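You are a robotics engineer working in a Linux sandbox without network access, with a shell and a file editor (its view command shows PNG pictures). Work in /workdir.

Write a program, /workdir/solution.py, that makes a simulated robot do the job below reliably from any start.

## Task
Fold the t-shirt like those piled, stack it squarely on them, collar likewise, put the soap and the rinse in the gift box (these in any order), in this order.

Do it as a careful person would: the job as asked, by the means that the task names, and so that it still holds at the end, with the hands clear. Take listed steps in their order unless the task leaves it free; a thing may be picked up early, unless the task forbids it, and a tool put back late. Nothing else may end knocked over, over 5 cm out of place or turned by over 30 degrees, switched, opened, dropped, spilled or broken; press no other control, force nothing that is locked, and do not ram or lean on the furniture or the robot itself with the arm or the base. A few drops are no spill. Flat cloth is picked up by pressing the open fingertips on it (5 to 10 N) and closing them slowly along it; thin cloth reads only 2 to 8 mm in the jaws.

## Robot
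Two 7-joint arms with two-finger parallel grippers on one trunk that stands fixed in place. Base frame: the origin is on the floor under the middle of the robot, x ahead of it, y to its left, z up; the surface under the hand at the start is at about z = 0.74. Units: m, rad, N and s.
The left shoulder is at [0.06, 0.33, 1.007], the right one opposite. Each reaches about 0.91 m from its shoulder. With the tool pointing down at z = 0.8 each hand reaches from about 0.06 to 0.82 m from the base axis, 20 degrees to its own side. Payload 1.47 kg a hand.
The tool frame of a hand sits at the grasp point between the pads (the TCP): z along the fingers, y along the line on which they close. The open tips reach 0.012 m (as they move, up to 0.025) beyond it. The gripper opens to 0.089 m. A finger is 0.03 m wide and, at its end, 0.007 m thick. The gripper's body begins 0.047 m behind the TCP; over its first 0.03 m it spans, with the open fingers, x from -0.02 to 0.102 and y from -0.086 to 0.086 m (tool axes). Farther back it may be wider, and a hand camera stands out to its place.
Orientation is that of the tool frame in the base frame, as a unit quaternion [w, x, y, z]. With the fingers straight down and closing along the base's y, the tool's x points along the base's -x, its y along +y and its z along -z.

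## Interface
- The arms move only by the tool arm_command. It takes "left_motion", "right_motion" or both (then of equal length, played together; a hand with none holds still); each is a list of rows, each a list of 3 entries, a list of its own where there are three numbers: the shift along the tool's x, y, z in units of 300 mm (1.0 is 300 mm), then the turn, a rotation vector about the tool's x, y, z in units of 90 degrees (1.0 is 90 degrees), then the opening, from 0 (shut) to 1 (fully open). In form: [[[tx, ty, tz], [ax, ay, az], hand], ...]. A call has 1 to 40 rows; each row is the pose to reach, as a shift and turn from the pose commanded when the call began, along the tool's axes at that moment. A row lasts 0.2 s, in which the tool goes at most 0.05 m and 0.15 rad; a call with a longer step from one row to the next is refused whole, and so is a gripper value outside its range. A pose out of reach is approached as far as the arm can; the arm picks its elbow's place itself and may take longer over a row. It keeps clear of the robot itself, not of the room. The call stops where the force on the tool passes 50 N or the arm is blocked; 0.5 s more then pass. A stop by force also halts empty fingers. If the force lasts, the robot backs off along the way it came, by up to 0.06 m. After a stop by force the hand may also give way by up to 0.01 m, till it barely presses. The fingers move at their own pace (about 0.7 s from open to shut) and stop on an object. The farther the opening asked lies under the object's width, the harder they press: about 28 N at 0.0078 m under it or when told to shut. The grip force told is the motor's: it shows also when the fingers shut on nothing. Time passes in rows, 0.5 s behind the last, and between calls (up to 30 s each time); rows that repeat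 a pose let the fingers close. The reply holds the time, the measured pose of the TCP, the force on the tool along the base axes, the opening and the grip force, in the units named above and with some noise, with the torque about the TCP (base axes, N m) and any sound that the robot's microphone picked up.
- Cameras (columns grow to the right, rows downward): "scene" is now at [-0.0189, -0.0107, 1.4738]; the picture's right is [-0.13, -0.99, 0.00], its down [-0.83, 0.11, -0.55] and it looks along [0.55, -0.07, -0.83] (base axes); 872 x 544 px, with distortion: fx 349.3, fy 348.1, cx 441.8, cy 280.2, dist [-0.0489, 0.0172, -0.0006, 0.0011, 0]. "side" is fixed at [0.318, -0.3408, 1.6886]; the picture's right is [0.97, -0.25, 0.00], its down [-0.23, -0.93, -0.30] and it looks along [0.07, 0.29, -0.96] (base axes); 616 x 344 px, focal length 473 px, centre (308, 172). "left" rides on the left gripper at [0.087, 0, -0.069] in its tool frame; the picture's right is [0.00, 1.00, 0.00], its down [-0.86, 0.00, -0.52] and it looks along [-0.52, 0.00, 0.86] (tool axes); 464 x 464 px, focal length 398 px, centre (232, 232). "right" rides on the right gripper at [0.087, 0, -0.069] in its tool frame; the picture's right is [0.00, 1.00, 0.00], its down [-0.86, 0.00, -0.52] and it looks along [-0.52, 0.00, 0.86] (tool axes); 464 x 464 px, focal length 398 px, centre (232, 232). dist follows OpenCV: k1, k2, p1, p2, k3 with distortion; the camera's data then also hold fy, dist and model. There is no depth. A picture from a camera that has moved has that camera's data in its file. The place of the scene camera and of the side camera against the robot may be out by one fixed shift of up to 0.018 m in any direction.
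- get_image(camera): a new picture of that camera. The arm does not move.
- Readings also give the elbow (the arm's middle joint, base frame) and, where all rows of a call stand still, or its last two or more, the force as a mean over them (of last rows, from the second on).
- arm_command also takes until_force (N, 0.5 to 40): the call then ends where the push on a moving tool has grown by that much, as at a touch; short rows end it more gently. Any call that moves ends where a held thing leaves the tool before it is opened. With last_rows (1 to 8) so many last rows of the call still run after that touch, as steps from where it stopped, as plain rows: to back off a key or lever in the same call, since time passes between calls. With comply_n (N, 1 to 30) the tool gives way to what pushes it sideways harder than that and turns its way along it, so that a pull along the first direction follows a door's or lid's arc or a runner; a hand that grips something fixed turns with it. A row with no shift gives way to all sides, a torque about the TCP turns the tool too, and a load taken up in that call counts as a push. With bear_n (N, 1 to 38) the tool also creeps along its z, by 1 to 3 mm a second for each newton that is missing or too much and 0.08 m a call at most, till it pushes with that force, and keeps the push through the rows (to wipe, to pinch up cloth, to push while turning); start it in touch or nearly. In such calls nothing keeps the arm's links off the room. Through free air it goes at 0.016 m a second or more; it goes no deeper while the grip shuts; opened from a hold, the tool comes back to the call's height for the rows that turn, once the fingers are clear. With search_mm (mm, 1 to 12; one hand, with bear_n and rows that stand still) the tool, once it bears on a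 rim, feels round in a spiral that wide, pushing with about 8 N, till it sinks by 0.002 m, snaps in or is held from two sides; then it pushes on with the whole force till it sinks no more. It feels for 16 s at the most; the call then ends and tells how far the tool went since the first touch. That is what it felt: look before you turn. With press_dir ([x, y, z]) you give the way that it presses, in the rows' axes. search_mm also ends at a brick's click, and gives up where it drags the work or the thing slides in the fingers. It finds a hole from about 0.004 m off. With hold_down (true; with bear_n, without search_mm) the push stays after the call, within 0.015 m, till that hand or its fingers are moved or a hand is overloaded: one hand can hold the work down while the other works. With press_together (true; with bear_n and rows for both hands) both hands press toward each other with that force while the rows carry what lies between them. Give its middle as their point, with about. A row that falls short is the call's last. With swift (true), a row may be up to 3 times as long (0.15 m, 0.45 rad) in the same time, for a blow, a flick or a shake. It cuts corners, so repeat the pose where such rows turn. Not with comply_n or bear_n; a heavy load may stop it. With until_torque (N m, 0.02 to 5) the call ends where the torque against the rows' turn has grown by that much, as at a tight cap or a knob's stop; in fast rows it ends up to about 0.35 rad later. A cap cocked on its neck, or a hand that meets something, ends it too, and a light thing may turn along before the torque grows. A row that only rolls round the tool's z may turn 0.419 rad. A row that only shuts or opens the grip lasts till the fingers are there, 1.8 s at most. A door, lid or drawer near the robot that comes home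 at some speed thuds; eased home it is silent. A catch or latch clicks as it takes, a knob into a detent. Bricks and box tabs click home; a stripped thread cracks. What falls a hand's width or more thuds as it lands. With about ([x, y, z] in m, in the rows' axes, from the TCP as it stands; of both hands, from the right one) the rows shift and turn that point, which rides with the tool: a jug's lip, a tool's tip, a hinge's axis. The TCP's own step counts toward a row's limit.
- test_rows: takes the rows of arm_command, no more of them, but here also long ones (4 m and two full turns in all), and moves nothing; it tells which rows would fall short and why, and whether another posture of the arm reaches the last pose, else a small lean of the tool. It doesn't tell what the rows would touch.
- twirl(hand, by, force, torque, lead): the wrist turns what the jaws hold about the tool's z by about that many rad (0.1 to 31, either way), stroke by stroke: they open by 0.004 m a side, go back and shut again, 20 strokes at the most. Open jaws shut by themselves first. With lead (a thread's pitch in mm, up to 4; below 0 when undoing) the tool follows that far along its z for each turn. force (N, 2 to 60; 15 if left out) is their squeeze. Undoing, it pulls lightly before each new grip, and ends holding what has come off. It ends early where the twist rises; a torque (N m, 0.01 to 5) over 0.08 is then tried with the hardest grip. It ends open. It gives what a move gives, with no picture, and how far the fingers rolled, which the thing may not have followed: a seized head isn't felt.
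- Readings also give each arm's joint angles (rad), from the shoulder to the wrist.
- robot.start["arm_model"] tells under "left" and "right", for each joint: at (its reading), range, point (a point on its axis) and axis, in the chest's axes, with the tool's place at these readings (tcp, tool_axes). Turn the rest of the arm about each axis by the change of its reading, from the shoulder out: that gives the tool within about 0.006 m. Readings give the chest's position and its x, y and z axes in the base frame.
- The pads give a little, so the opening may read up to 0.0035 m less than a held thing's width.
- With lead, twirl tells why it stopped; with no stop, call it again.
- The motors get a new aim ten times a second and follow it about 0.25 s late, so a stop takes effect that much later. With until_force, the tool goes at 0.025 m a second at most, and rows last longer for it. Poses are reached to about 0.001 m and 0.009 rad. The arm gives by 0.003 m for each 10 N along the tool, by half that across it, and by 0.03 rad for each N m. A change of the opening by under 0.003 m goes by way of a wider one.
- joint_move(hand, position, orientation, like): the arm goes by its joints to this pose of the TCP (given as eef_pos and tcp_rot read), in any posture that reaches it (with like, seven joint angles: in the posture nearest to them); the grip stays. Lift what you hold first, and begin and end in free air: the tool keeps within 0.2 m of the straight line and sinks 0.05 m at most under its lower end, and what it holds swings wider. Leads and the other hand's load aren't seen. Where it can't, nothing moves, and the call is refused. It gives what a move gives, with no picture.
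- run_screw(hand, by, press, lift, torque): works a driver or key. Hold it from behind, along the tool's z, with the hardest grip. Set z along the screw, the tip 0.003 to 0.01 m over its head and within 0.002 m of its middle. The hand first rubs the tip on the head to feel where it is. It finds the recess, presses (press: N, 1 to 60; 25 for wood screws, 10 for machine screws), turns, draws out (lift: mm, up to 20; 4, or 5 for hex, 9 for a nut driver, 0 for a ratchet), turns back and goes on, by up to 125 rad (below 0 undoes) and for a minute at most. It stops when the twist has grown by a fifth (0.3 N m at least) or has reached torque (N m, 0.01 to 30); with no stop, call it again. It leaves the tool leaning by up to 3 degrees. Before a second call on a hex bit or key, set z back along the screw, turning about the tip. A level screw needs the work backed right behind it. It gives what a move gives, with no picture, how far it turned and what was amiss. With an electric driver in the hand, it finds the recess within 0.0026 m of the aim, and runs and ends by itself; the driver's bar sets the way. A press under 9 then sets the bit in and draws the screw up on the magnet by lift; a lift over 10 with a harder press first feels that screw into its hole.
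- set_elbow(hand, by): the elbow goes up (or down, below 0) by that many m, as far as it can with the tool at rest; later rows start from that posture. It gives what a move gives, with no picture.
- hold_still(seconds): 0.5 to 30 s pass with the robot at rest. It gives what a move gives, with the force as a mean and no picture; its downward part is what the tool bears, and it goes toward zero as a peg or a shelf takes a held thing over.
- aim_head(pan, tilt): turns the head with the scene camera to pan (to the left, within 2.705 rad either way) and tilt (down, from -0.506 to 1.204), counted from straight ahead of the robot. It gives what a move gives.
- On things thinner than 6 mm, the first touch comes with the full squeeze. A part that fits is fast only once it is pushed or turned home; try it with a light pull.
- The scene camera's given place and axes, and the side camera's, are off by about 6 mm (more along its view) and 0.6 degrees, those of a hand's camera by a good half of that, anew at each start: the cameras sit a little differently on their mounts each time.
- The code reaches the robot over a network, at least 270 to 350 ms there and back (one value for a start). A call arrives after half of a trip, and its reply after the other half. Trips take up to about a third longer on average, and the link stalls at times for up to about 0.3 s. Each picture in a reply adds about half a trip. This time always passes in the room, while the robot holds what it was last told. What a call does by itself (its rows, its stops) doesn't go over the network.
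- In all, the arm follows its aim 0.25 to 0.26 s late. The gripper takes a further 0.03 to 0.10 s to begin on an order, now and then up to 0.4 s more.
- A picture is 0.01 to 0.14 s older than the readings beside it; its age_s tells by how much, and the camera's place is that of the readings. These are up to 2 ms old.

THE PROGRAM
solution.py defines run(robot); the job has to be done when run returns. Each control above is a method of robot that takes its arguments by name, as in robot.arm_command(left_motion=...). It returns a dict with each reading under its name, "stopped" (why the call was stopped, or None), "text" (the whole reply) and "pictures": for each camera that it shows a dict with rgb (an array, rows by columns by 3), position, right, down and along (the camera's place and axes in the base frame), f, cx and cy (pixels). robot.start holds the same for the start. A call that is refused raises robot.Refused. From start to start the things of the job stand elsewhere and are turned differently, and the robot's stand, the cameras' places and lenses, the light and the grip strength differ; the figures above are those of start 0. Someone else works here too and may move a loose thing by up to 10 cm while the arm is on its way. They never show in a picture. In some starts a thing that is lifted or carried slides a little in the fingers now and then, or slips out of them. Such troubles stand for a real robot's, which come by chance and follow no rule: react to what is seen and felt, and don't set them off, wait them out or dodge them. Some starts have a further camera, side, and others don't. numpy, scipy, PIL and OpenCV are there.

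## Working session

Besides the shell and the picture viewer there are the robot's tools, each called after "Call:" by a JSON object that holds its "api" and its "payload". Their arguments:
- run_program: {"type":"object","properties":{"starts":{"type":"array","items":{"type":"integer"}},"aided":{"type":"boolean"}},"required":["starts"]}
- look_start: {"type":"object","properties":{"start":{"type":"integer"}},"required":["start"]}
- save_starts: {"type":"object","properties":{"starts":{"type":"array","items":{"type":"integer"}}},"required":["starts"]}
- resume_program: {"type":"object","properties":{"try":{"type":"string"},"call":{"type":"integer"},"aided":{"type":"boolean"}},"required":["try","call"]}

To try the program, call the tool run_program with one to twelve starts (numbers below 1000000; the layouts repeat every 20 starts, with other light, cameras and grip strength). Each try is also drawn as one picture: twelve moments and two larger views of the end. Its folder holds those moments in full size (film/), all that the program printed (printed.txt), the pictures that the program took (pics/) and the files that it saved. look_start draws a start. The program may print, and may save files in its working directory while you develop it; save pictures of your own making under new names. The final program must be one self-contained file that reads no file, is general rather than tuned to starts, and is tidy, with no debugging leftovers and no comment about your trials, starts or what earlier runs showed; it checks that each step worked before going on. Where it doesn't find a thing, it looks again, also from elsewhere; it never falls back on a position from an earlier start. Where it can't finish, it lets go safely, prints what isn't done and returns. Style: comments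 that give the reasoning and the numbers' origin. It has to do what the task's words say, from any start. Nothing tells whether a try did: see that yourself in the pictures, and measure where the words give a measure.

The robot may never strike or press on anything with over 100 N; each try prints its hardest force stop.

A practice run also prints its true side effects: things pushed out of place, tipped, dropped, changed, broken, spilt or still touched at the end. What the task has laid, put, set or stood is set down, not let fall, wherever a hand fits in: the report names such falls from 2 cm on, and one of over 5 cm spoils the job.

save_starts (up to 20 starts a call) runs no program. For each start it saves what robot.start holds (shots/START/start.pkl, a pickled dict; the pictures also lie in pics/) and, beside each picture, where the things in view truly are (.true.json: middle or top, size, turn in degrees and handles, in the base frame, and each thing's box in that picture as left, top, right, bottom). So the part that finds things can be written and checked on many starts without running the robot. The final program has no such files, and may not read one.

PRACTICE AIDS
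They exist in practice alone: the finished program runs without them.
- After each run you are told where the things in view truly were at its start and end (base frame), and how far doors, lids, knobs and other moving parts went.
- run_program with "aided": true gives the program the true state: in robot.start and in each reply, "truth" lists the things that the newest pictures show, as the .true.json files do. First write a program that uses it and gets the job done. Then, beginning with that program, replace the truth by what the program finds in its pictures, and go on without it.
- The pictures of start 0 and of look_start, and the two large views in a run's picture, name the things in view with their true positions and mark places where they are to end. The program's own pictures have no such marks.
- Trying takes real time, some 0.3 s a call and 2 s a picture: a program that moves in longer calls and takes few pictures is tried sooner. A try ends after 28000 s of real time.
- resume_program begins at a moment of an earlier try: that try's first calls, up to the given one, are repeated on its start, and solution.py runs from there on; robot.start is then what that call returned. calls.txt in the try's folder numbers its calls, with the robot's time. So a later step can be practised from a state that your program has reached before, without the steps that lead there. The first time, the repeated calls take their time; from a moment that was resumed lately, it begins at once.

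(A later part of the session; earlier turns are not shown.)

```bash
cd /workdir; cat src/c_vision.py src/d_things.py
```

```text
# ---------------------------------------------------------------- pictures

MAT_RGB = np.array([72., 110., 90.])


def project(cam, points):
    d = np.asarray(points, float) - cam['position']
    depth = np.maximum(d @ cam['along'], 1e-3)
    x, y = d @ cam['right'] / depth, d @ cam['down'] / depth
    if 'dist' in cam:
        k1, k2, p1, p2, k3 = cam['dist']
        r2 = x * x + y * y
        s = 1 + r2 * (k1 + r2 * (k2 + r2 * k3))
        x, y = x * s + 2 * p1 * x * y + p2 * (r2 + 2 * x * x), y * s + p1 * (r2 + 2 * y * y) + 2 * p2 * x * y
    return np.stack([cam['cx'] + cam['f'] * x, cam['cy'] + cam.get('fy', cam['f']) * y], -1)


def slide(cam, points, z):
    """Moves points along their lines of sight to the height z."""
    d = np.asarray(points, float) - cam['position']
    return cam['position'] + d * (z - cam['position'][2]) / d[..., 2:]


def disk(r):
    return cv2.getStructuringElement(cv2.MORPH_ELLIPSE, (2 * int(r) + 1,) * 2)


def grown(mask, r):
    return cv2.dilate(mask.astype(np.uint8), disk(r)) > 0


def opened(mask, r):
    return cv2.morphologyEx(mask.astype(np.uint8), cv2.MORPH_OPEN, disk(r)) > 0


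def closed(mask, r):
    return cv2.morphologyEx(mask.astype(np.uint8), cv2.MORPH_CLOSE, disk(r)) > 0


def outlines(mask):
    return cv2.findContours(mask.astype(np.uint8), cv2.RETR_EXTERNAL, cv2.CHAIN_APPROX_NONE)[0]


def filled(mask):
    return cv2.drawContours(np.zeros(mask.shape, np.uint8), outlines(mask), -1, 1, -1) > 0


def blobs(mask):
    """The connected parts of a mask, largest first."""
    _, labels, stats, _ = cv2.connectedComponentsWithStats(mask.astype(np.uint8))
    return [labels == i for i in 1 + np.argsort(-stats[1:, cv2.CC_STAT_AREA])[:12]]


def greenish(rgb):
    r, g, b = np.moveaxis(rgb.astype(np.float32), -1, 0)
    return (g > 1.18 * r) & (g < 1.9 * r) & (b < 1.1 * g) & (g > 30)


def white_balance(rgb):
    """Gains that give the cutting mat its nominal colour, or None if too little of it shows."""
    mat = opened(greenish(rgb), 2)
    return MAT_RGB / np.median(rgb[mat], axis=0) if mat.sum() > 6000 else None


def features(cloth, red, green):
    cloth = cloth.astype(np.float32)
    return np.dstack([cloth, cloth * (red - 0.45) * 1.3, cloth * (green - 0.68) * 2.6]).astype(np.float32)


class View:
    """A picture redrawn as a map of a level plane, with x up and y to the left."""

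    def __init__(self, cam, centre, half=0.36, z=TABLE + 0.004, res=0.002):
        self.cam, self.centre, self.z, self.res, self.n = cam, np.array(centre[:2], float), z, res, round(half / res)
        k = np.arange(-self.n, self.n + 1)
        self.grid = self.centre - res * np.stack(np.meshgrid(k, k, indexing='ij'), -1)
        uv = project(cam, np.dstack([self.grid, np.full(self.grid.shape[:2], z)])).astype(np.float32) - 0.5
        smooth = cv2.GaussianBlur(cam['rgb'], (0, 0), 0.6).astype(np.float32)
        self.rgb = cv2.remap(smooth, uv[..., 0], uv[..., 1], cv2.INTER_LINEAR) * cam['gain'].astype(np.float32)
        self.seen = self.rgb.max(2) > 42
        blue = self.rgb[..., 2] + 1
        self.red, self.green = self.rgb[..., 0] / blue, self.rgb[..., 1] / blue

    def px(self, xy):
        return (self.n + (self.centre - np.asarray(xy)[..., :2]) / self.res)[..., ::-1]

    def xy(self, px):
        return self.centre - (np.asarray(px)[..., ::-1] - self.n) * self.res

    def sample(self, image, xy):
        px = self.px(xy).astype(np.float32)
        return cv2.remap(image.astype(np.float32), px[..., 0], px[..., 1], cv2.INTER_LINEAR)

    def covered_by(self, block, margin=0.0):
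        corners = [xyz(c, z) for c in block.corners(margin) for z in (TABLE, block.top)]
        hull = cv2.convexHull(np.round(self.px(slide(self.cam, corners, self.z))).astype(np.int32))
        return cv2.fillConvexPoly(np.zeros(self.seen.shape, np.uint8), hull, 1) > 0

    def dyed(self):
        """Tie-dyed cloth: blue or purple, and the white that lies close to these."""
        dye = opened(self.seen & (self.green < 0.95) & (self.red < 1.15) & (self.red + self.green < 1.8), 1)
        white = ((self.red > 0.3) & (self.red < 1.12) & (self.green < 1.1)
                 & (self.rgb[..., 2] > 150 + 35 * (self.red > 1.0)))
        return filled(closed(dye | (white & grown(dye, 0.016 / self.res)), 1))

    def set_cloth(self, mask):
        self.cloth = mask
        self.outline = self.xy(max(outlines(mask), key=len)[:, 0].astype(float))
        look = features(mask, np.clip(self.red, 0.25, 1.0), np.clip(self.green, 0.48, 1.02))
        self.look = cv2.GaussianBlur(look, (0, 0), 0.003 / self.res)


# ---------------------------------------------------------------- the shirt

HALF_WIDTH, HEM_V, COLLAR_V = 0.162, -0.274, 0.170
SIDE = [(0, 0.158), (0.035, 0.160), (0.05, COLLAR_V), (0.06, 0.160), (0.16, 0.122), (0.25, 0.068),
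        (0.208, -0.012), (HALF_WIDTH, 0.0), (HALF_WIDTH, HEM_V)]
OUTLINE = np.array(SIDE + [(-u, v) for u, v in SIDE[::-1]])
PITCH = 0.109
DYE = np.array([[.39, .53], [.34, .53], [.33, .54], [.32, .55], [.31, .58], [.31, .63], [.30, .67], [.30, .70],
                [.31, .75], [.32, .80], [.41, .86], [.69, .95], [.91, 1.01], [.94, .89], [.81, .63], [.58, .53]])
BACK, FRONT = 1, -1


class Pose:
    """How a shirt lies: the eye of its spiral, the heading of its collar and the face that is up."""

    def __init__(self, origin, angle, face, misfit=0.0):
        self.origin, self.angle, self.face, self.misfit = np.array(origin, float), angle, face, misfit
        self.ev = along(angle)
        self.eu = -face * left_of(self.ev)

    def at(self, uv):
        return self.origin + np.asarray(uv, float) @ np.array([self.eu, self.ev])

    def uv(self, xy):
        return (np.asarray(xy)[..., :2] - self.origin) @ np.array([self.eu, self.ev]).T

    def __repr__(s): return f'Pose({np.round(s.origin,4).tolist()},{math.degrees(s.angle):.1f},{s.face},misfit {s.misfit:.3f})'


class Patch:
    """A part of the shirt as it looks when flat, and how much each spot of it counts in a match."""
    RES = 0.004

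    def __init__(self, anchor, reach, weight, outline=OUTLINE):
        self.anchor, self.n = np.array(anchor, float), int(reach / self.RES)
        k = np.arange(-self.n, self.n + 1) * self.RES
        u, v = np.meshgrid(anchor[0] + k, anchor[1] - k)
        fine = np.zeros((4 * len(k),) * 2, np.uint8)
        corners = ((outline - self.anchor) * [1, -1] / self.RES + self.n) * 4 + 1.5
        cv2.fillPoly(fine, [np.round(corners).astype(np.int32)], 255)
        inside = cv2.resize(fine, u.shape, interpolation=cv2.INTER_AREA) / 255
        phase = (np.hypot(u, v) / PITCH - np.arctan2(v, u) / (2 * math.pi)) * len(DYE)
        colours = [np.interp(phase, np.arange(len(DYE)), c, period=len(DYE)) for c in DYE.T]
        self.look = cv2.GaussianBlur(features(inside, *colours), (0, 0), 0.7)
        self.uv = np.dstack([u, v])
        weights = weight(u, v) * grown(inside > 0.5, 5) * (norm(self.uv - self.anchor) < reach)
        self.weights = (weights / weights.sum()).astype(np.float32)

    def placed(self, anchor_xy, angle, face):
        return Pose(Pose(anchor_xy, angle, face).at(-self.anchor), angle, face)

    def misfit(self, view, pose):
        return float((((view.sample(view.look, pose.at(self.uv)) - self.look) ** 2).sum(2) * self.weights).sum())

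    def refine(self, view, pose):
        def moved(x):
            return self.placed(pose.at(self.anchor) + 0.01 * x[:2], pose.angle + 0.1 * x[2], pose.face)
        fit = minimize(lambda x: self.misfit(view, moved(x)), np.zeros(3), method='Nelder-Mead',
                       options=dict(initial_simplex=np.vstack([np.zeros(3), 0.5 * np.eye(3)]), xatol=0.03, fatol=1e-4))
        found = moved(fit.x)
        found.misfit = fit.fun
        return found

    def find(self, view, faces=(BACK, FRONT), toward=None):
        """The pose that fits best, out of all places, faces and turns (or those within 30 degrees of toward)."""
        thin, n = round(self.RES / view.res), self.n
        small = cv2.copyMakeBorder(view.look[::thin, ::thin], n, n, n, n, cv2.BORDER_CONSTANT)
        image = np.dstack([small, (small ** 2).sum(2)])
        # Correlating with this gives the weighted squared difference, up to a constant.
        template = np.dstack([-2 * self.look * self.weights[..., None], self.weights])
        found = []
        for face in faces:
            trials = []
            for degrees in range(0, 360, 10) if toward is None else math.degrees(toward) + np.arange(-30, 31, 10):
                turned = cv2.warpAffine(template[:, ::face], cv2.getRotationMatrix2D((n, n), degrees, 1), template.shape[:2])
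                low, _, at, _ = cv2.minMaxLoc(cv2.matchTemplate(image, turned, cv2.TM_CCORR))
                trials.append((low, at, degrees))
            _, at, degrees = min(trials)
            found.append(self.refine(view, self.placed(view.xy(np.array(at) * thin), math.radians(degrees), face)))
        return min(found, key=lambda pose: pose.misfit)


BODY = Patch((0, -0.02), 0.26, lambda u, v: 1.0 * ((np.abs(u) < HALF_WIDTH - 0.01) | (v < -0.03)) * (v > -0.175))
SKIRT = Patch((0, -0.21), 0.21, lambda u, v: np.clip((-0.10 - v) / 0.08, 0, 1))
HALVES = {k: Patch((0.05 * k, -0.07), 0.28, lambda u, v, k=k: 1.0 * (k * u > np.where(v < -0.04, -0.015, 0.075)) * ((k * u < 0.15) | (v < -0.03)) * (v > -0.175))
          for k in (-1, 1)}


def sharp_tips(view):
    """Corners that stick out of the cloth: (point, way inward, share of cloth in a small disk round it)."""
    px = view.px(view.outline).round().astype(int)
    disks = [disk(r / view.res) for r in (0.010, 0.024)]
    share = np.mean([cv2.filter2D(view.cloth.astype(np.float32), -1, d / d.sum())[px[:, 1], px[:, 0]] for d in disks], 0)
    cloth, tips = view.grid[view.cloth], []
    for i in np.argsort(share):
        point = view.outline[i]
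        if share[i] > 0.46 and len(tips) >= 4:
            break
        if all(norm(point - tip[0]) > 0.03 for tip in tips):
            tips.append((point, unit(cloth[norm(cloth - point) < 0.025].mean(0) - point), float(share[i])))
    return tips


def hem_corners(view, pose):
    """For the hem's ends at -u and +u: (corner, way along the hem, way up the body)."""
    uv, corners = pose.uv(view.outline), []
    for side in (-1, 1):
        i = np.argmax(np.where(uv[:, 1] < -0.12, side * uv[:, 0] - 1.3 * uv[:, 1], -9))
        rel = uv - uv[i]
        hem = (norm(rel) < 0.07) & (norm(rel) > 0.012) & (-side * rel[:, 0] > np.abs(rel[:, 1]))
        inward = -side * pose.eu
        if hem.any():
            inward = unit(inward + unit(view.outline[hem].mean(0) - view.outline[i]))
        corners.append((view.outline[i], inward, left_of(inward) * np.sign(left_of(inward) @ pose.ev)))
    return corners


def extent(view, pose, axis, at, width=0.01):
    """Lowest and highest u (axis 0) or v (axis 1) of the cloth in a band at the other coordinate."""
    uv = pose.uv(view.grid[view.cloth])
    off = np.abs(uv[:, 1 - axis] - at)
    band = uv[off < off.min() + width, axis]
    return np.array([band.min(), band.max()])


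# The shirts on the pile show the front's spiral; their fold runs 0.052 m below its eye.
FOLDED, CREASE_V, MIDDLE_V = np.array([0.222, 0.189]), -0.052, 0.057
STOCK = Patch((0, MIDDLE_V), 0.17, lambda u, v: 1.0 * (v < 0.125),
              np.array([(0.092, CREASE_V), (0.092, 0.15), (-0.092, 0.15), (-0.092, CREASE_V)]))
STOCK_SKEW = 0.035
# ---------------------------------------------------------------- the other things

SOAP, RIM = np.array([0.062, 0.040, 0.024]), TABLE + 0.044
BOTTLE_WIDTH, BOTTLE_LENGTH, BOTTLE_BODY = 0.036, 0.073, 0.058


def rectangle(points, top):
    """The smallest Block round the points, its length first."""
    centre, size, degrees = cv2.minAreaRect(np.asarray(points, np.float32))
    return Block(centre, math.radians(degrees + 90 * (size[1] > size[0])), sorted(size, reverse=True), top)


def soap_face(cam, centre, half, size, height):
    """The cream rectangle of this size that fits best: (score, Block).

    In shade the soap is no brighter than the table, but all four edges step down, and its top bears print."""
    view = View(cam, centre, half, TABLE + 0.006 + height, 0.001 if half < 0.2 else 0.002)
    light = np.log(view.rgb[..., 1] + 10)
    strokes = cv2.morphologyEx(light, cv2.MORPH_BLACKHAT, disk(0.004 / view.res))
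    pale = (view.green > 0.8) & (view.red > 0.8) & (view.red < 1.65) & (view.rgb[..., 1] > 55)
    cream = (np.abs(view.green - 1.17) < 0.075) & (np.abs(view.red - 1.15) < 0.14)
    flaws = np.float32(0.6 * ~cream + 3 * ~pale)
    k = -view.res * np.arange(-round(0.044 / view.res), round(0.044 / view.res) + 1)
    grid = np.stack(np.meshgrid(k, k, indexing='ij'), -1)
    ends, found = np.array(size) / 2, []
    for angle in np.arange(0, math.pi, 60 * view.res):
        local = grid @ np.array([along(angle), left_of(along(angle))]).T

        def zone(middle, reach):
            weights = np.clip((reach - np.abs(local - middle)) / view.res + 0.5, 0, 1).prod(-1)
            return (weights / weights.sum()).astype(np.float32)
        inner, outer = (np.array([zone(normal * (ends + off), np.where(normal, 0.0015, ends - 0.004))
                                  for normal in np.array([[1, 0], [-1, 0], [0, 1], [0, -1]])]) for off in (-0.0025, 0.002))
        steps = np.tanh(np.array([cv2.filter2D(light, -1, kernel) for kernel in inner - outer]) / 0.4)
        ink = cv2.filter2D(strokes, -1, zone(0, [0.018, 0.012]) - 2 * inner.mean(0)) * (size[1] > 0.03)
        # The edge of the picture or of a finger is no edge of the soap.
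        unseen = cv2.filter2D(np.float32(~view.seen), -1, outer.mean(0))
        score = (steps.min(0) + steps.mean(0) + 12 * np.minimum(ink, 0.05)
                 - cv2.filter2D(flaws, -1, zone(0, ends - 0.002)) - 12 * np.maximum(unseen - 0.02, 0))
        found.append((score.max(), score.argmax(), angle))
    score, at, angle = max(found)
    return score, Block(view.grid.reshape(-1, 2)[at], angle, size, view.z)


def find_soap(cam, centre, half):
    """The bar lies flat as a rule, but after a slip it may stand on its side or its end."""
    score, soap = 1.15, None
    for up in (2, 1, 0):
        if score < 1.8:
            score, soap = max((score, soap), soap_face(cam, centre, half, np.delete(SOAP, up), SOAP[up]), key=lambda match: match[0])
    return soap


def find_rinse(cam, centre, half):
    """The bottle is purple with no blue beside it. From above it is round standing and long lying."""
    view = View(cam, centre, half, TABLE + 0.03, 0.001 if half < 0.2 else 0.002)
    mm = 0.001 / view.res
    blue = opened(view.seen & (view.red < 0.6) & (view.green < 0.95) & (view.green > view.red), 2 * mm)
    purple = opened((view.green < 0.8) & (view.red - view.green > 0.1) & (view.red < 1.15) & (view.rgb[..., 2] > 30), 1)
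    purple &= ~grown(closed(blue, 14 * mm), 10 * mm)
    for part in sorted((part & purple for part in blobs(grown(purple, 15 * mm))), key=np.count_nonzero, reverse=True):
        body = rectangle(view.grid[part], TABLE + BOTTLE_WIDTH + 0.009)
        if (part.sum() * view.res ** 2 > 2.5e-4 and 0.015 < body.size[1] < 0.044 and body.size[0] < 0.07
                and blue[body.distance(view.grid) < 0.03].mean() < 0.22):
            if body.size[0] < (BOTTLE_WIDTH + BOTTLE_BODY) / 2:
                return Block(body.centre, 0, (BOTTLE_WIDTH,) * 2, TABLE + BOTTLE_LENGTH + 0.009)
            # The cap adds to the purple body at one end or the other.
            return Block(body.centre, body.angle, (2 * BOTTLE_LENGTH - BOTTLE_BODY, BOTTLE_WIDTH), body.top)
    return None


def cardboard(view):
    """Red over green is 1.25 on the gift box and 1.03 on the table."""
    return (view.red > 1.15 * view.green) & (view.red > 1.5) & (view.rgb[..., 0] > 35)


def find_box(cam, centre, half):
    view = View(cam, centre, half, RIM)
    for part in blobs(opened(filled(closed(opened(cardboard(view), 1), 2)), 6)):
        box = rectangle(view.grid[part], RIM)
        if box.size[1] > 0.09 and box.size[0] < 0.2 and part.sum() * view.res ** 2 > 0.7 * box.size.prod():
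            return box
    return None


def find_rag(view):
    """Crumpled white cloth: colourless like the boards, but shaded all over by its folds."""
    rough = cv2.morphologyEx(np.log(view.rgb[..., 1] + 10), cv2.MORPH_GRADIENT, disk(1)) > 0.07
    grey = (np.abs(view.red - 1.04) < 0.14) & (np.abs(view.green - 1.06) < 0.1) & (view.rgb[..., 1] > 70)
    share = cv2.GaussianBlur((grey & rough).astype(np.float32), (0, 0), 0.012 / view.res)
    parts = blobs(opened(closed(share > 0.28, 6), 10))
    return rectangle(view.grid[grown(parts[0], 3)], TABLE + 0.06) if parts else None


def bare_table(view):
    return (view.red > 1.1) & (view.red < 1.55) & (view.green > 1.12) & (view.rgb[..., 1] > 90)
```

```bash
cd /workdir; cat src/e_bench.py src/f_gifts.py src/h_run.py
```

```text
# ---------------------------------------------------------------- getting about and looking

PARKED = {'left': [0.50, 0.42, 1.0], 'right': [0.50, -0.42, 1.0]}
EASY_POSTURE = [0, 0.2, 0, 1.5, 0, 1.3, 0]
CAMERA_IN_TOOL, CAMERA_SLANT = np.array([0.087, 0, -0.069]), 0.54
HIGH, LOW = 0.58, 0.32
LOOKOUTS = np.array([(0.5, -0.33), (0.55, 0), (0.5, 0.33), (0.65, -0.45), (0.4, -0.15), (0.65, 0.4)])
FINDERS = {'gift box': find_box, 'rinse': find_rinse, 'soap': find_soap}
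X = {}


class Bench:
    """The robot at its table, with what it has seen there."""

    def __init__(self, robot):
        self.robot, self.arms = robot, Arms(robot)
        self.gains, self.things = {}, {}
        self.edge = self.lane = self.beside_box = self.box_home = None

    def blocks(self, *without):
        return [block for name, block in self.things.items() if name not in without]

    def lane_beside(self, box):
        """From and to which y the table is free between the box and the pile, whose board stands out a little."""
        return box.corners()[:, 1].max(), self.things['pile'].corners(0.015)[:, 1].min()

    def routes(self, way):
        """Ways to the goals, the plainest first: up, across and down. One hand may fly higher, go first, or turn apart."""
        hands = list(way)
        orders = [[hands]] + [[[a], [b]] for a, b in itertools.permutations(hands, 2)]
        for lift, turning, order, upper in itertools.product((0, 0.08, 0.16), ('with', 'before', 'after'), orders, hands):
            def aloft(hand, point):
                # Rising toward the shoulder keeps a far hand within reach.
                rise = max(TABLE + HOVER + lift * (hand == upper) - point[2], 0)
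                return point + rise * xyz(0.25 * unit(SHOULDER[hand][:2] - point[:2]), 1)
            ups = {h: dict(p=aloft(h, self.arms.tip(h))) for h in hands if self.arms.tip(h)[2] < TABLE + HOVER - 0.01}
            downs = {h: dict(p=way[h]['p']) for h in hands if way[h]['p'][2] < TABLE + HOVER + lift * (h == upper)}
            flight = {h: {**way[h], 'p': aloft(h, np.array(way[h]['p'], float))} for h in hands}
            turns = {h: dict(yaw=flight[h].pop('yaw')) for h in hands if turning != 'with'}
            groups = [hands] if lift == 0 else [[upper], [h for h in hands if h != upper]]
            legs = ([(ups, group) for group in groups] + [(turns, hands)] * (turning == 'before') + [(flight, group) for group in order]
                    + [(turns, hands)] * (turning == 'after') + [(downs, group) for group in groups[::-1]])
            yield [{'step': 0.075 if goals is flight else 0.035, **{h: goals[h] for h in group if h in goals}}
                   for goals, group in legs if goals.keys() & set(group)]

    def travel(self, way):
        """A brisk move through free air, by the first route that is safe, or else the safest."""
        best = (math.inf, None)
        for route in self.routes(way):
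            best = cheapest([best, (self.arms.hazard(route), route)])
            if best[0] == 0:
                break
        if best[0] > 0: log('hazard', round(best[0], 3), len(best[1]))
        return all(self.arms.move(leg, swift=True, tag='travel') for leg in best[1])

    def away(self, hands=HANDS):
        return [hand for hand in hands if norm(self.arms.tip(hand) - PARKED[hand]) > 0.02]

    def park(self, hands=HANDS):
        """Takes the hands to their sides, and unwinds an arm whose upper arm has rolled far from its middle."""
        for _ in range(4):
            if self.away(hands):
                self.travel({h: dict(p=PARKED[h], yaw=math.pi, lean=(0, 0), gap=FULL_GAP) for h in self.away(hands)})
        if self.away(hands):
            raise Trouble('the arms cannot get clear')
        for hand in hands:
            if abs(self.arms.reply[hand + '_joint angles'][2]) > 0.5:
                self.arms.unwind(hand, EASY_POSTURE)

    def approach(self, way):
        """Travels to the way's goals; by way of the parking places if the arms could meet."""
        if len(set(self.away()) | set(way)) == 2 or any(abs(self.arms.reply[h + '_joint angles'][2]) > 1 for h in way):
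            self.park()
        return self.travel(way)

    def picture(self, camera):
        cam = dict(self.robot.get_image(camera=camera)['pictures'][camera])
        for key in ('position', 'right', 'down', 'along'):
            cam[key] = np.array(cam[key], float)
        gain = white_balance(cam['rgb'])
        if gain is not None:
            self.gains[camera] = gain
        cam['gain'] = self.gains.get(camera, np.ones(3))
        return cam

    @staticmethod
    def hand_for(xy):
        return 'left' if xy[1] > 0.1 else 'right'

    def look_down(self, xy, height=HIGH, hand=None, z=TABLE):
        """A picture from straight over a place, or from as near to that as the hand reaches."""
        hand = hand or self.hand_for(xy)
        toward = unit(SHOULDER[hand][:2] - xy)
        for back in np.arange(0, 0.5, 0.02):
            lean = np.array([CAMERA_SLANT, 0]) - toward * math.atan2(back, height)
            tip = xyz(xy + back * toward, z + height) + attitude(math.pi, lean) @ ([0, 0, TIP] - CAMERA_IN_TOOL)
            if arm_shape(hand, tip, math.pi, lean[None], FULL_GAP)[1][0] < MAX_STRETCH:
                break
        self.approach({hand: dict(p=tip, yaw=math.pi, lean=lean, gap=FULL_GAP)})
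        return self.picture(hand)

    def locate(self, name):
        """Finds a thing from close above; where it is not at its last place, from high over the table first."""
        finder, thing = FINDERS[name], self.things.get(name)
        for lookout in [None] + ([thing.centre] if thing else []) + list(LOOKOUTS):
            if lookout is not None:
                thing = finder(self.look_down(lookout), lookout, 0.33)
            for _ in range(3):
                if thing is None:
                    break
                aim = thing.centre
                thing = finder(self.look_down(aim, LOW), aim, 0.16)
                if thing and norm(thing.centre - aim) < 0.02:
                    self.things[name] = thing
                    log('located', name, thing)
                    return thing
        raise Trouble(f'the {name} is not to be seen')

    def overview(self, z):
        """The whole table from the head, with all dyed cloth marked."""
        self.park()
        view = View(self.picture('scene'), (0.55, 0), 0.7, z, 0.004)
        if not view.dyed().any():
            raise Trouble('no t-shirt is to be seen')
        view.set_cloth(view.dyed())
        return view

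    def stock_pose(self, cam, centre, z):
        view = View(cam, centre, 0.26, z)
        if not view.dyed().any():
            return Pose(centre, 0, FRONT, math.inf)
        view.set_cloth(view.dyed())
        return STOCK.find(view, (FRONT,))

    def locate_pile(self):
        """The top shirt's place and collar; its height follows from the parallax between two views."""
        z, aims = TABLE + 0.06, [self.things['pile'].centre] if 'pile' in self.things else []
        for aim in aims + [None] + list(LOOKOUTS[::-1]):
            if aim is None:
                aim = STOCK.find(self.overview(z), (FRONT,)).at(STOCK.anchor)
            cams = [self.look_down(aim + [0, side], 0.5, 'left' if aim[1] > -0.1 else 'right') for side in (0.07, -0.07)]
            poses = [self.stock_pose(cam, aim, z) for cam in cams]
            if max(pose.misfit for pose in poses) < 0.2:
                seen = np.array([xyz(pose.at(STOCK.anchor), z) for pose in poses])
                heights = np.arange(TABLE, TABLE + 0.16, 0.001)
                points = np.array([[slide(cam, point, h) for cam, point in zip(cams, seen)] for h in heights])
                centre = points[np.argmin(norm(points[:, 0] - points[:, 1]))].mean(0)
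                angle = heading(poses[0].ev + poses[1].ev) + STOCK_SKEW
                self.things['pile'] = Block(centre, angle, FOLDED + 0.01, centre[2] + 0.005)
                log('pile', self.things['pile'], poses)
                return self.things['pile']
        raise Trouble('the pile is not to be seen')

    def survey(self):
        self.robot.aim_head(pan=0, tilt=0.95)
        self.arms.move(each(HANDS, z=1.05, yaw=math.pi))
        self.locate_pile()
        # The cutting mat lies along the table's near edge, 0.02 m from it.
        view = View(self.look_down(np.array([0.45, 0]), hand='left'), (0.45, 0))
        self.edge = view.grid[opened(greenish(view.rgb), 2), 0].min() - 0.02
        for name in FINDERS:
            self.locate(name)
        aim = self.things['gift box'].centre + [0.1, -0.14]
        self.beside_box = View(self.look_down(aim), aim)
        rag = find_rag(self.beside_box)
        if rag:
            self.things['rag'] = rag
        log('survey', self.edge, self.things)
# ---------------------------------------------------------------- soap and rinse

BOX_WALL, BOX_FLOOR = 0.003, TABLE + 0.013
NARROW_LANE, WIDE_LANE = 0.42, 0.465


class Gift:
    """The soap or the rinse, handled by one hand."""

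    def __init__(self, bench, name):
        self.bench, self.arms, self.name = bench, bench.arms, name
        self.hand = self.size = self.foot = None
        self.attempts = 0

    def held(self):
        return self.size[1] - 0.008 < self.arms.gap(self.hand) < self.size[1] + 0.006

    def move(self, **goal):
        return self.arms.move({self.hand: goal}, step=0.03, tag=self.name)

    def feel_down(self, near, lowest):
        """Lowers the hand until it touches, slowly from the height near on, and tells the height reached."""
        self.arms.move({self.hand: dict(z=near), 'step': 0.005}, {self.hand: dict(z=lowest), 'step': 0.0015}, until_force=2.5, tag='feel')
        return self.arms.tip(self.hand)[2]

    def withdraw(self, gap):
        self.move(gap=gap)
        self.move(z=TABLE + 0.14)

    def best_hold(self, thing, height):
        """The way to the thing, the opening, and the thing's size across and along the closing line."""
        others, holds = self.bench.blocks(self.name), [(thing.angle + math.pi / 2, thing.size, 0)]
        if self.name == 'soap':
            holds.append((thing.angle, thing.size[::-1], 0.6))
        elif thing.size[0] == thing.size[1]:
            holds = [(closing, thing.size, 0) for closing in np.arange(8) * math.pi / 8]
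        options = []
        for (closing, size, extra), (slack, risk) in itertools.product(holds, ((0.022, 0), (0.013, 0.3))):
            gap = size[1] + slack
            cost, ways, _ = plan([[Stop(xyz(thing.centre, height), closing, pinch=True, gap=gap)]], others, (self.hand,))
            fingers = Block(thing.centre, closing, (gap + 0.014, 0.03), height).corners()
            rim = np.vstack([np.linspace(*fingers[:2], 3), np.linspace(*fingers[2:], 3)])
            room = min(block.distance(rim).min() for block in others)
            options.append((cost + extra + risk + 100 * max(0.012 - room, 0), ways[0], gap, size))
        return cheapest(options)[1:]

    def pick(self):
        thing = self.bench.things[self.name]
        self.hand, tall = self.bench.hand_for(thing.centre), thing.top > TABLE + 0.06
        self.foot = 0.028 if tall else 0.004
        way, gap, self.size = self.best_hold(thing, TABLE + self.foot)
        self.bench.approach(amended(way, z=TABLE + 0.13, gap=gap))
        # Someone may have moved it while the hand was on its way.
        again = FINDERS[self.name](self.bench.picture(self.hand), thing.centre, 0.08)
        if again is None or norm(again.centre - thing.centre) > 0.014:
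            log('moved', again)
            return False
        self.move(z=thing.top + 0.008)
        # Flat things are gripped just above what they lie on, be it the table or a board.
        low = self.feel_down(*((TABLE + self.foot,) * 2 if tall else (TABLE + 0.012, TABLE - 0.008)))
        if low < thing.top - 0.012:
            self.move(z=low + (0 if tall else TIP - tip_reach(gap) + self.foot))
            self.move(gap=0)
            if self.held():
                return True
        self.withdraw(gap)
        return False

    def carry(self, xy, closing):
        """Takes the thing over xy without tilting it, as low as what lies on the way allows."""
        start, others = self.arms.state[self.hand].copy(), self.bench.blocks(self.name)
        path = np.linspace(start[:2], xy, 20)
        z = max([TABLE + 0.02] + [block.top for block in others if block.distance(path).min() < 0.055]) + 0.018 + self.foot
        goal = xyz(xy, TABLE + 0.01 + self.foot)

        def lean(yaw):
            return norm(start[4:6]) * along(heading(start[4:6]) + yaw - start[3])

        def cost(yaw):
            return twist(self.hand, goal, yaw) + strain(self.hand, goal, yaw, lean(yaw)[None], self.size[1], others)[1][0]
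        yaws = np.linspace(start[3], min(closing + math.pi * np.arange(-3.5, 5), key=cost), 6)
        swing = [{self.hand: dict(p=xyz(place, z), yaw=yaw, lean=lean(yaw))} for place, yaw in zip(np.linspace(start[:2], xy, 6), yaws)]
        arrived = self.arms.move(*swing, step=0.03, tag='carry')
        self.bench.things[self.name].centre = self.arms.tip(self.hand)[:2]
        return arrived and self.held()

    def set_down(self, ground, fussy=False):
        """Lowers the thing until it bears, and lets go; if fussy, not where it bears too high up."""
        rest, start = ground + self.foot, self.arms.tip(self.hand)[2]
        if self.held() and self.feel_down(rest + 0.008, rest - 0.025) > rest + 0.016 and fussy and self.held():
            self.move(z=start)
            return False
        self.withdraw(self.size[1] + 0.01)
        return True

    def free_place(self, *zones):
        """A spot of bare table near the gift box that is out of the zones, within easy reach and roomy for the hand."""
        view, other = self.bench.beside_box, self.bench.things['rinse' if self.name == 'soap' else 'soap']
        bare = np.pad(closed(opened(bare_table(view), 2), 5), 1).astype(np.uint8)
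        room = cv2.distanceTransform(bare, cv2.DIST_L2, 5)[1:-1:4, 1:-1:4].ravel() * view.res
        spots = view.grid[::4, ::4].reshape(-1, 2)
        flaws = [5 * (0.05 - room), np.abs(norm(spots - SHOULDER[self.bench.hand_for(view.centre)][:2]) - 0.47) - 0.18,
                 (0.11 - other.distance(spots)) / 2] + [0.065 - block.distance(spots) for block in self.bench.blocks(self.name) + list(zones)]
        return spots[np.argmin(norm(spots - self.bench.things['gift box'].centre) + 15 * np.maximum(flaws, 0).sum(0))]

    def put_down_at(self, spot):
        if self.held():
            self.carry(spot, self.arms.state[self.hand][3] + math.pi / 2)
        self.set_down(TABLE)

    def put_aside(self, *zones):
        """Takes the thing out of the zones that the shirt and the box will sweep."""
        for _ in range(4):
            spot = self.free_place(*zones)
            here, there = np.min([zone.distance([self.bench.things[self.name].centre, spot]) for zone in zones], 0)
            if here > min(0.03, there - 0.02):
                return
            if self.pick():
                self.put_down_at(spot)
            self.bench.locate(self.name)

    def place_in(self, box):
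        """The place and closing line in the box that leave most room round the thing and the opening fingers."""
        length, width = self.size
        rim = np.array([(a * length / 2, b * width / 2) for a in (-1, 0, 1) for b in (-1, 1)]
                       + [(a * 0.015, b * (width / 2 + 0.014)) for a in (-1, 0, 1) for b in (-1, 1)])
        inside = [block for block in self.bench.blocks(self.name, 'gift box') if box.distance(block.centre) < 0]
        steps = np.arange(-0.05, 0.051, 0.002)
        offsets = np.array(list(itertools.product(steps, steps)))
        options = []
        for turn in (math.pi / 2, 0):
            ev = along(box.angle + turn)
            points = (box.centre + offsets @ box.axes)[:, None] + rim @ np.array([ev, left_of(ev)])
            room = np.min([-box.distance(points) - BOX_WALL] + [block.distance(points) for block in inside], 0).min(1)
            # The first thing goes toward a corner, to leave the other half free.
            merit = room if inside else np.minimum(room, 0.009) + offsets @ [0.1, 0.03]
            options.append((merit.max(), offsets[merit.argmax()], box.angle + turn + math.pi / 2))
        _, offset, closing = max(options, key=lambda option: option[0])
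        return box.centre + offset @ box.axes, closing

    def box_stays(self, box):
        """Whether the brown that the hand's camera sees past the fingers still lies within the box's outline."""
        view = View(self.bench.picture(self.hand), box.centre, 0.2, RIM)
        brown = opened(cardboard(view), 3)
        log('box stays', brown.sum(), view.covered_by(box, 0.008)[brown].mean())
        return brown.sum() > 200 and view.covered_by(box, 0.008)[brown].mean() > 0.93

    def packed(self):
        return self.bench.things['gift box'].distance(self.bench.things[self.name].corners(-0.008)).max() < -BOX_WALL

    def pack(self):
        """Tries once to put the thing in the gift box; if the box has moved or is in the way, it goes beside it."""
        box, spot = self.bench.things['gift box'], self.free_place()
        self.attempts += 1
        if self.pick() and not (self.carry(*self.place_in(box)) and self.box_stays(box) and self.set_down(BOX_FLOOR, fussy=True)):
            self.put_down_at(spot)


def box_berth(bench):
    """Where the gift box is to stand during the folding: in its place, or as near to it as leaves the shirt a lane."""
    box, view = bench.things['gift box'], bench.beside_box
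    if np.ptp(bench.lane_beside(box)) > NARROW_LANE:
        return box
    table = cv2.convexHull(view.grid[opened(bare_table(view) | greenish(view.rgb), 6)].astype(np.float32))
    options = [(math.inf, box)]
    for shift in itertools.product(np.arange(-0.2, 0.21, 0.01), np.arange(-0.25, -0.02, 0.01)):
        moved = Block(box.centre + shift, box.angle, box.size, box.top)
        if (moved.corners()[:, 0].min() > bench.edge + 0.02 and all(cv2.pointPolygonTest(table, tuple(c), True) > 0.01 for c in moved.corners())
                and all(min(moved.distance(b.corners()).min(), b.distance(moved.corners()).min()) > 0.02 for b in bench.blocks(*FINDERS))):
            options.append((norm(shift) + 5 * max(WIDE_LANE - np.ptp(bench.lane_beside(moved)), 0), moved))
    return cheapest(options)[1]


def move_box(bench, goal):
    """Carries the empty gift box by the middle of one wall, until a fresh picture shows it at the goal."""
    arms = bench.arms
    for _ in range(4):
        box = bench.locate('gift box')
        if norm(goal - box.centre) < 0.015:
            return True
        options, others = [], bench.blocks('gift box')
        for axis, side in itertools.product((0, 1), (-1, 1)):
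            wall = box.centre + side * box.axes[axis] * (box.size[axis] - BOX_WALL) / 2
            track = [Stop(xyz(xy, TABLE + 0.022), heading(box.axes[axis]), pinch=True, gap=0.03) for xy in (wall, wall + goal - box.centre)]
            cost, ways, hands = plan([track], others)
            room = min(block.distance(stop.point) for block in others for stop in track)
            # A long wall is nearer to the box's middle, so the box sags less.
            options.append((cost + 100 * max(0.04 - room, 0) + (axis == 0), ways[0], hands[0]))
        _, way, hand = cheapest(options)
        path = np.linspace(box.centre, goal, 8)
        lift = max([0.02] + [block.top - TABLE + 0.015 for block in others if block.distance(path).min() < box.size[0] / 2 + 0.01])
        bench.approach(amended(way, z=TABLE + 0.13, gap=0.03))
        arms.move({hand: dict(z=RIM + 0.012)}, tag='box')
        if arms.move(way, step=0.005, until_force=4, tag='box') and arms.move({hand: dict(gap=0)}, tag='box'):
            arms.move({hand: dict(by=[0, 0, lift])}, {hand: dict(by=xyz(goal - box.centre, 0))}, step=0.02, tag='box')
            arms.move({hand: dict(z=TABLE + 0.035)}, {hand: dict(z=TABLE + 0.008), 'step': 0.002}, step=0.005, until_force=2.5, tag='box')
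        arms.move({hand: dict(gap=0.02)}, tag='box')
        arms.move({hand: dict(z=TABLE + 0.14)}, tag='box')
    return False


def fill_box(bench, gifts):
    """Packs until fresh pictures show all gifts in the box; one that failed twice lets the other go first."""
    for attempts_left in range(10, -1, -1):
        for name in FINDERS:
            bench.locate(name)
        missing = [gift for gift in gifts if not gift.packed()]
        if not missing:
            return
        if attempts_left:
            min(missing, key=lambda gift: gift.attempts // 2).pack()
    raise Trouble(' and '.join(gift.name for gift in missing) + ' would not go into the gift box')
# ---------------------------------------------------------------- the job

def work(robot):
    bench = Bench(robot)
    shirt, soap, rinse = Shirt(bench), Gift(bench, 'soap'), Gift(bench, 'rinse')

    def prepare():
        bench.survey()
        box, berth = bench.things['gift box'], box_berth(bench)
        bench.lane = bench.lane_beside(berth)
        log('berth', bench.lane, berth)
        for gift in (rinse, soap):
            gift.put_aside(shirt.work_zone(), *([] if berth is box else [berth]))
        if berth is not box:
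            bench.box_home = box.centre
            move_box(bench, berth.centre)
            bench.lane = bench.lane_beside(bench.things['gift box'])

    def pack():
        if bench.box_home is not None and not move_box(bench, bench.box_home):
            print('The gift box could not be put back in its place.')
        fill_box(bench, [soap, rinse])

    # The soap goes in first: the gripper's body would meet a bottle that stands in the box.
    steps = [('look over the table and make room', prepare), ('fold the t-shirt and stack it on the pile', shirt.fold_and_stack),
             ('put the soap and the rinse in the gift box', pack)]
    if X.get('nocloth'): del steps[1]
    try:
        while steps:
            steps[0][1]()
            steps.pop(0)
    except (Trouble, robot.Refused) as trouble:
        print(f'Stopped: {trouble}. Not done: ' + '; '.join(name for name, _ in steps) + '.')
    bench.park()
```

```bash
cd /workdir; sed -n 1,240p src/g_shirt.py
```

```text
# ---------------------------------------------------------------- handling the shirt

PINCH_GAP, CARRY_GAP = 0.04, 0.05
GRIP_SPACING = 0.136
PACKET_HEIGHT = 0.018


class Shirt:
    def __init__(self, bench):
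        self.bench, self.arms = bench, bench.arms
        self.spot, self.last_grips, self.trailing, self.face = None, [], None, None
        self.misses = 0

    # ---- seeing

    def loose_cloth(self, view):
        """The largest piece of dyed cloth beside the pile, or None."""
        mask = view.dyed() & ~view.covered_by(self.bench.things['pile'], 0.01) & ~view.covered_by(self.bench.things['rinse'])
        parts = blobs(opened(mask, 1))
        return parts[0] if parts and parts[0].sum() * view.res ** 2 > 0.013 else None

    def look(self, height=HIGH):
        """A view from above with the shirt's outline, taken again until the shirt is well within it."""
        for _ in range(4):
            if self.spot is None:
                view = self.bench.overview(TABLE + 0.02)
                cloth = self.loose_cloth(view)
                self.spot = np.array([self.bench.edge + 0.25, 0]) if cloth is None else view.grid[cloth].mean(0)
            view = View(self.bench.look_down(self.spot, height, 'left' if self.spot[1] > -0.2 else 'right'), self.spot)
            cloth = self.loose_cloth(view)
            if cloth is None:
                self.spot, height = None, HIGH
                continue
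            view.set_cloth(cloth)
            middle = (view.outline.min(0) + view.outline.max(0)) / 2
            off, self.spot = norm(middle - self.spot), middle
            if off < 0.04 or (off < 0.12 and not (grown(cloth, 2) & ~view.seen).any()):
                log('view', view)
                return view
        raise Trouble('the t-shirt is not to be seen')

    def room(self, points, *without):
        """How far points are from what a pinch must keep off; the pile's board is 0.025 m wider than the pile."""
        points = np.asarray(points)
        return np.min([points[..., 0] - self.bench.edge + 0.015] + [block.distance(points) - 0.02 * (name == 'pile')
                      for name, block in self.bench.things.items() if name not in without], 0)

    def best_lie(self):
        """Where the shirt is to be folded: on its front, in the middle of the lane, with the collar toward the robot.

        Folded in half from there it heads like the pile. Its hem goes as far out as the hands work well."""
        right, left = self.bench.lane
        spare = max((left - right - 0.54) / 2, 0)
        middle = (left + right) / 2
        return Pose((np.clip(self.bench.edge + 0.46, X.get('hem', 0.73), 0.80) + HEM_V, middle - np.clip(middle, -spare, spare)), math.pi, BACK)

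    def middle(self):
        return np.array([self.bench.edge + 0.24, self.best_lie().origin[1]])

    def work_zone(self):
        return Block(self.best_lie().at((0, -0.04)), 0, (0.58, 0.47), TABLE)

    # ---- gripping

    def deeper(self):
        """After a pinch that missed, the next one goes a little farther in from the cloth's rim."""
        return 0.007 * (self.misses % 3)

    def pinch(self, way, gap=PINCH_GAP, thick=0.004, force=6):
        """Presses the open fingertips on the cloth at the way's points and closes them; lets go if that fails."""
        hands = list(way)
        floor = max(goal['p'][2] for goal in way.values()) - (TIP - tip_reach(gap))
        self.misses += 1
        self.bench.park()
        if not self.bench.travel(amended(way, z=floor + LOW_HOVER, gap=gap)):
            return False
        self.arms.move(each(hands, z=floor + thick + 0.005), until_force=5, tag='touch')
        above = max(self.arms.tip(hand)[2] for hand in hands) - floor
        if above < thick + 0.03:
            self.arms.move({**each(hands), 'rows': 2 + math.ceil(max(above, 0) / 0.005)}, each(hands, gap=0), bear_n=force, tag='pinch')
            if len(self.holding(hands)) == len(hands):
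                self.misses = 0
                return True
        self.let_go(hands, gap)
        return False

    def holding(self, hands):
        return [hand for hand in hands if 0.001 < self.arms.gap(hand) < 0.025]

    def haul(self, *ways, **options):
        """Moves with the cloth in hand; after a stop that left all grips whole, goes on from the nearest way."""
        hands = [hand for hand in HANDS if hand in ways[0]]
        if not self.arms.move(*ways, **options) and self.holding(hands) == hands:
            nearest = np.argmin([sum(norm(way[h]['p'] - self.arms.tip(h)) for h in hands) for way in ways])
            if not self.arms.move(*ways[nearest:], **options):
                return False
        return self.holding(hands) == hands

    def let_go(self, hands, gap=PINCH_GAP):
        self.arms.move(each(hands, gap=gap), each(hands, by=[0, 0, 0.035]), tag='release')

    def sweep_off(self, way):
        """Lets go of a rim and leaves for the way's goals, outward first: that smooths the cloth out instead of plucking it up."""
        outward = {h: dict(by=xyz(0.6 * (goal['p'] - self.arms.tip(h)), 0.004), lean=goal['lean']) for h, goal in way.items()}
        self.arms.move(each(way, gap=0.028), outward, way, tag='sweep')

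    def give_up_hold(self, hands):
        """After a slip or a snag: lets the cloth that is still held down toward the middle of the free table."""
        held = self.holding(hands)
        if held:
            self.bench.park([hand for hand in hands if hand not in held])
            shift = self.middle() - np.mean([self.arms.tip(hand)[:2] for hand in held], 0)
            self.arms.move(each(held, by=xyz(shift / 2, 0)),
                           {h: dict(p=xyz(self.arms.tip(h)[:2] + shift, TABLE + 0.04)) for h in held}, tag='give up')
        self.let_go(held or hands)
        self.spot, self.trailing, self.last_grips = None, None, []

    # ---- spreading

    def hang_and_lay(self, grips, closings, span, layouts, square=None):
        """Picks the cloth up at two points, pulls it taut between the hands and lays it out; None if out of reach.

        A layout is (heading of the line from the first grip to the second, path of their middle, extra cost).
        The path begins where the cloth hangs and ends where the hands have left it."""
        grips = np.array(grips)
        middle, line, apart = grips.mean(0), heading(grips[1] - grips[0]), norm(grips[1] - grips[0])
        slack = min(apart, span - 0.03)
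        options = [(IMPOSSIBLE,)]
        for goal, path, extra in sorted(layouts, key=lambda layout: layout[2]):
            if extra > cheapest(options)[0]:
                break
            turn = wrap(goal - line)
            ends = [c + turn + (0 if square is None else wrap(line + square - c, math.pi)) for c in closings]
            tracks = []
            for side, grip, start, end in zip((-0.5, 0.5), grips, closings, ends):
                track = [Stop(xyz(grip, TABLE + 0.002), start, pinch=True, gap=PINCH_GAP), Stop(xyz(grip, TABLE + 0.1), start)]
                for s, rise in ((0.3, 0.6), (0.65, 0.95), (1, 1)):
                    place = middle + s * (path[0][:2] - middle) + side * (apart + s * (slack - apart)) * along(line + s * turn)
                    track.append(Stop(xyz(place, TABLE + rise * (path[0][2] - TABLE)), start + s * (end - start)))
                tracks.append(track + [Stop(p + xyz(side * span * along(goal), 0), end) for p in path[1:]])
            cost, ways, hands = plan(tracks, self.bench.blocks())
            options.append((cost + extra, ways, hands, goal, path))
        log('lay plan', [round(o[0], 1) for o in options[1:]])
        if cheapest(options)[0] >= IMPOSSIBLE:
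            return None
        _, ways, hands, goal, path = cheapest(options)
        self.last_grips, self.trailing = list(grips), None
        if not self.pinch(ways[0]):
            return False
        outward = dict(zip(hands, (xyz(-along(goal), 0), xyz(along(goal), 0))))
        if self.haul(*ways[1:5], tag='lift'):
            self.arms.move({h: dict(by=outward[h] * (span + 0.02 - slack) / 2) for h in hands}, until_force=2.0, tag='stretch')
            # The hands stop a little late, so they give 0.008 m back.
            reached = min((self.arms.tip(hands[1]) - self.arms.tip(hands[0])) @ outward[hands[1]] - 0.008, span)
            rest = [{h: {**way[h], 'p': way[h]['p'] + outward[h] * (reached - span) / 2} for h in hands} for way in ways[5:]]
            if len(self.holding(hands)) == 2 and self.haul(*rest[:-1], tag='lay'):
                self.last_grips, self.trailing = [self.arms.tip(h)[:2] for h in hands], unit((path[0] - path[-1])[:2])
                self.spot = path[-2][:2] + 0.18 * self.trailing
                self.sweep_off(rest[-1])
                return True
        self.give_up_hold(hands)
        return False

    def crosswise(self, path, extra):
        """The ways to lay the shirt across the table; path holds (y from the middle, height)."""
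        right, left = self.bench.lane
        limit = (left - right) / 2 - 0.035
        return [(goal, [xyz(self.middle() + [ahead, way * min(y, limit)], TABLE + z) for y, z in path + ((path[-1][0], 0.045),)],
                 extra + 10 * abs(ahead)) for goal in (0, math.pi) for way in (-1, 1) for ahead in (0, -0.025, 0.05)]

    def shake_out(self, view):
        """Hangs the shirt by two of its corners and lays it across the table, to bring the hem to light."""
        inset = 0.015 + self.deeper()
        tips = [tip for tip in sharp_tips(view) if self.room(tip[0] + inset * tip[1]) > 0.025]

        def merit(pair):
            (a, _, blunt_a), (b, _, blunt_b) = pair
            if not self.last_grips:
                return norm(a - b) - 0.5 * (blunt_a + blunt_b)
            # Once the shirt is drawn out, neighbouring corners open it; opposite ones only make a rope of it.
            sideways = (view.outline - a) @ left_of(unit(b - a))
            again = all(norm(np.array(self.last_grips) - point).min() < 0.06 for point in (a, b))
            return min(norm(a - b), 0.3) - 0.5 * (blunt_a + blunt_b) - 1.5 * min(sideways.max(), -sideways.min()) - 0.15 * again
        pairs = [pair for pair in itertools.combinations(tips, 2) if norm(pair[0][0] - pair[1][0]) > 0.13]
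        layouts = self.crosswise(((-0.18, 0.33), (-0.1, 0.29), (0.18, 0.12), (0.15, 0.012)), 0)
        for pair in sorted(pairs, key=merit, reverse=True)[:4]:
            log('tips', pair)
            if self.hang_and_lay([point + inset * inward for point, inward, _ in pair],
                                 [heading(left_of(inward)) for _, inward, _ in pair], 0.32, layouts) is not None:
                return
        self.draw_out(view)

    def draw_out(self, view):
        """Lifts the shirt by one point so that it falls open, and draws it out along the free table."""
        points = view.grid[opened(view.cloth, 4) | ~view.cloth.any()]
        points = points[self.room(points) > min(0.04, self.room(points).max() - 0.002)]
        self.hang_from(xyz(points[np.argmin(norm(points - view.grid[view.cloth].mean(0)))], TABLE + 0.002))

    def hang_from(self, grip):
        path = [xyz(self.middle() + [x, 0], TABLE + z) for x, z in ((-0.14, 0.52), (-0.12, 0.4), (0.14, 0.12), (0.2, 0.02))]
        options = []
        for closing in (0, math.pi / 2):
            track = [Stop(grip, closing, pinch=True, gap=PINCH_GAP), Stop(grip + [0, 0, 0.3], closing)] + [Stop(p, closing) for p in path]
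            options.append(plan([track], self.bench.blocks()))
        cost, ways, hands = cheapest(options)
        if cost >= IMPOSSIBLE:
            raise Trouble('the t-shirt is out of reach')
        if self.pinch(ways[0], thick=0.015):
            shakes = [{**amended(ways[2], by=[0, 0, drop]), 'step': 0.12} for drop in (-0.12, 0, -0.12, 0)]
            if self.haul(*ways[1:3], tag='lift') and self.arms.move(*shakes, swift=True, tag='shake') and self.haul(*ways[3:], tag='lay'):
                self.let_go(hands)
            else:
                self.give_up_hold(hands)
        self.spot, self.trailing, self.last_grips = None, None, []

    def lay_by_hem(self, corners):
        """Hangs the shirt by the ends of its hem close to the robot and draws it out over the table, front down.

        One finger goes beside the hem, so that the cloth hangs from its very rim and may trail either way."""
        lie = self.best_lie()
        log('hem', corners, lie)
        path = [xyz(lie.at((0, HEM_V + 0.012 + v)), TABLE + z) for v, z in ((0.52, 0.47), (0.47, 0.40), (0.10, 0.05), (0, 0.01), (-0.04 * X.get('rim', 1), 0.045))]
        layouts = [(heading(lie.eu), path, 0)] + self.crosswise(((0, 0.45), (-0.14, 0.38), (-0.14, 0.22), (0, 0.05), (0.14, 0.012)), 20)
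        if X.get('rim', 1):
            return self.hang_and_lay([point + 0.022 * inward + (X.get('bite', 0.012) + self.deeper()) * up for point, inward, up in corners],
                                     [heading(up) for _, _, up in corners], 0.285, layouts, square=math.pi / 2)
        return self.hang_and_lay([point + 0.025 * inward + (X.get('bite', 0.012) + self.deeper()) * up for point, inward, up in corners],
                                 [heading(c[1]) for c in corners], 0.28, layouts, square=0)

    def open_hem(self, view, body):
        """The hem's corners, if the lower part of the shirt lies open enough to tell them."""
        guesses = [(SKIRT.refine(view, body), 0.3)] if body.misfit < 0.3 else []
        guesses.append((SKIRT.find(view), 0.22))
        if self.trailing is not None:
            # What trailed behind the hands is most likely the hem, so a poorer match will do there.
            guesses.append((SKIRT.find(view, toward=heading(-self.trailing)), 0.42))
        log('hem guesses', guesses)
        for pose, limit in guesses:
            corners = hem_corners(view, pose)
            if (pose.misfit < limit and 0.22 < norm(corners[0][0] - corners[1][0]) < 0.37
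```

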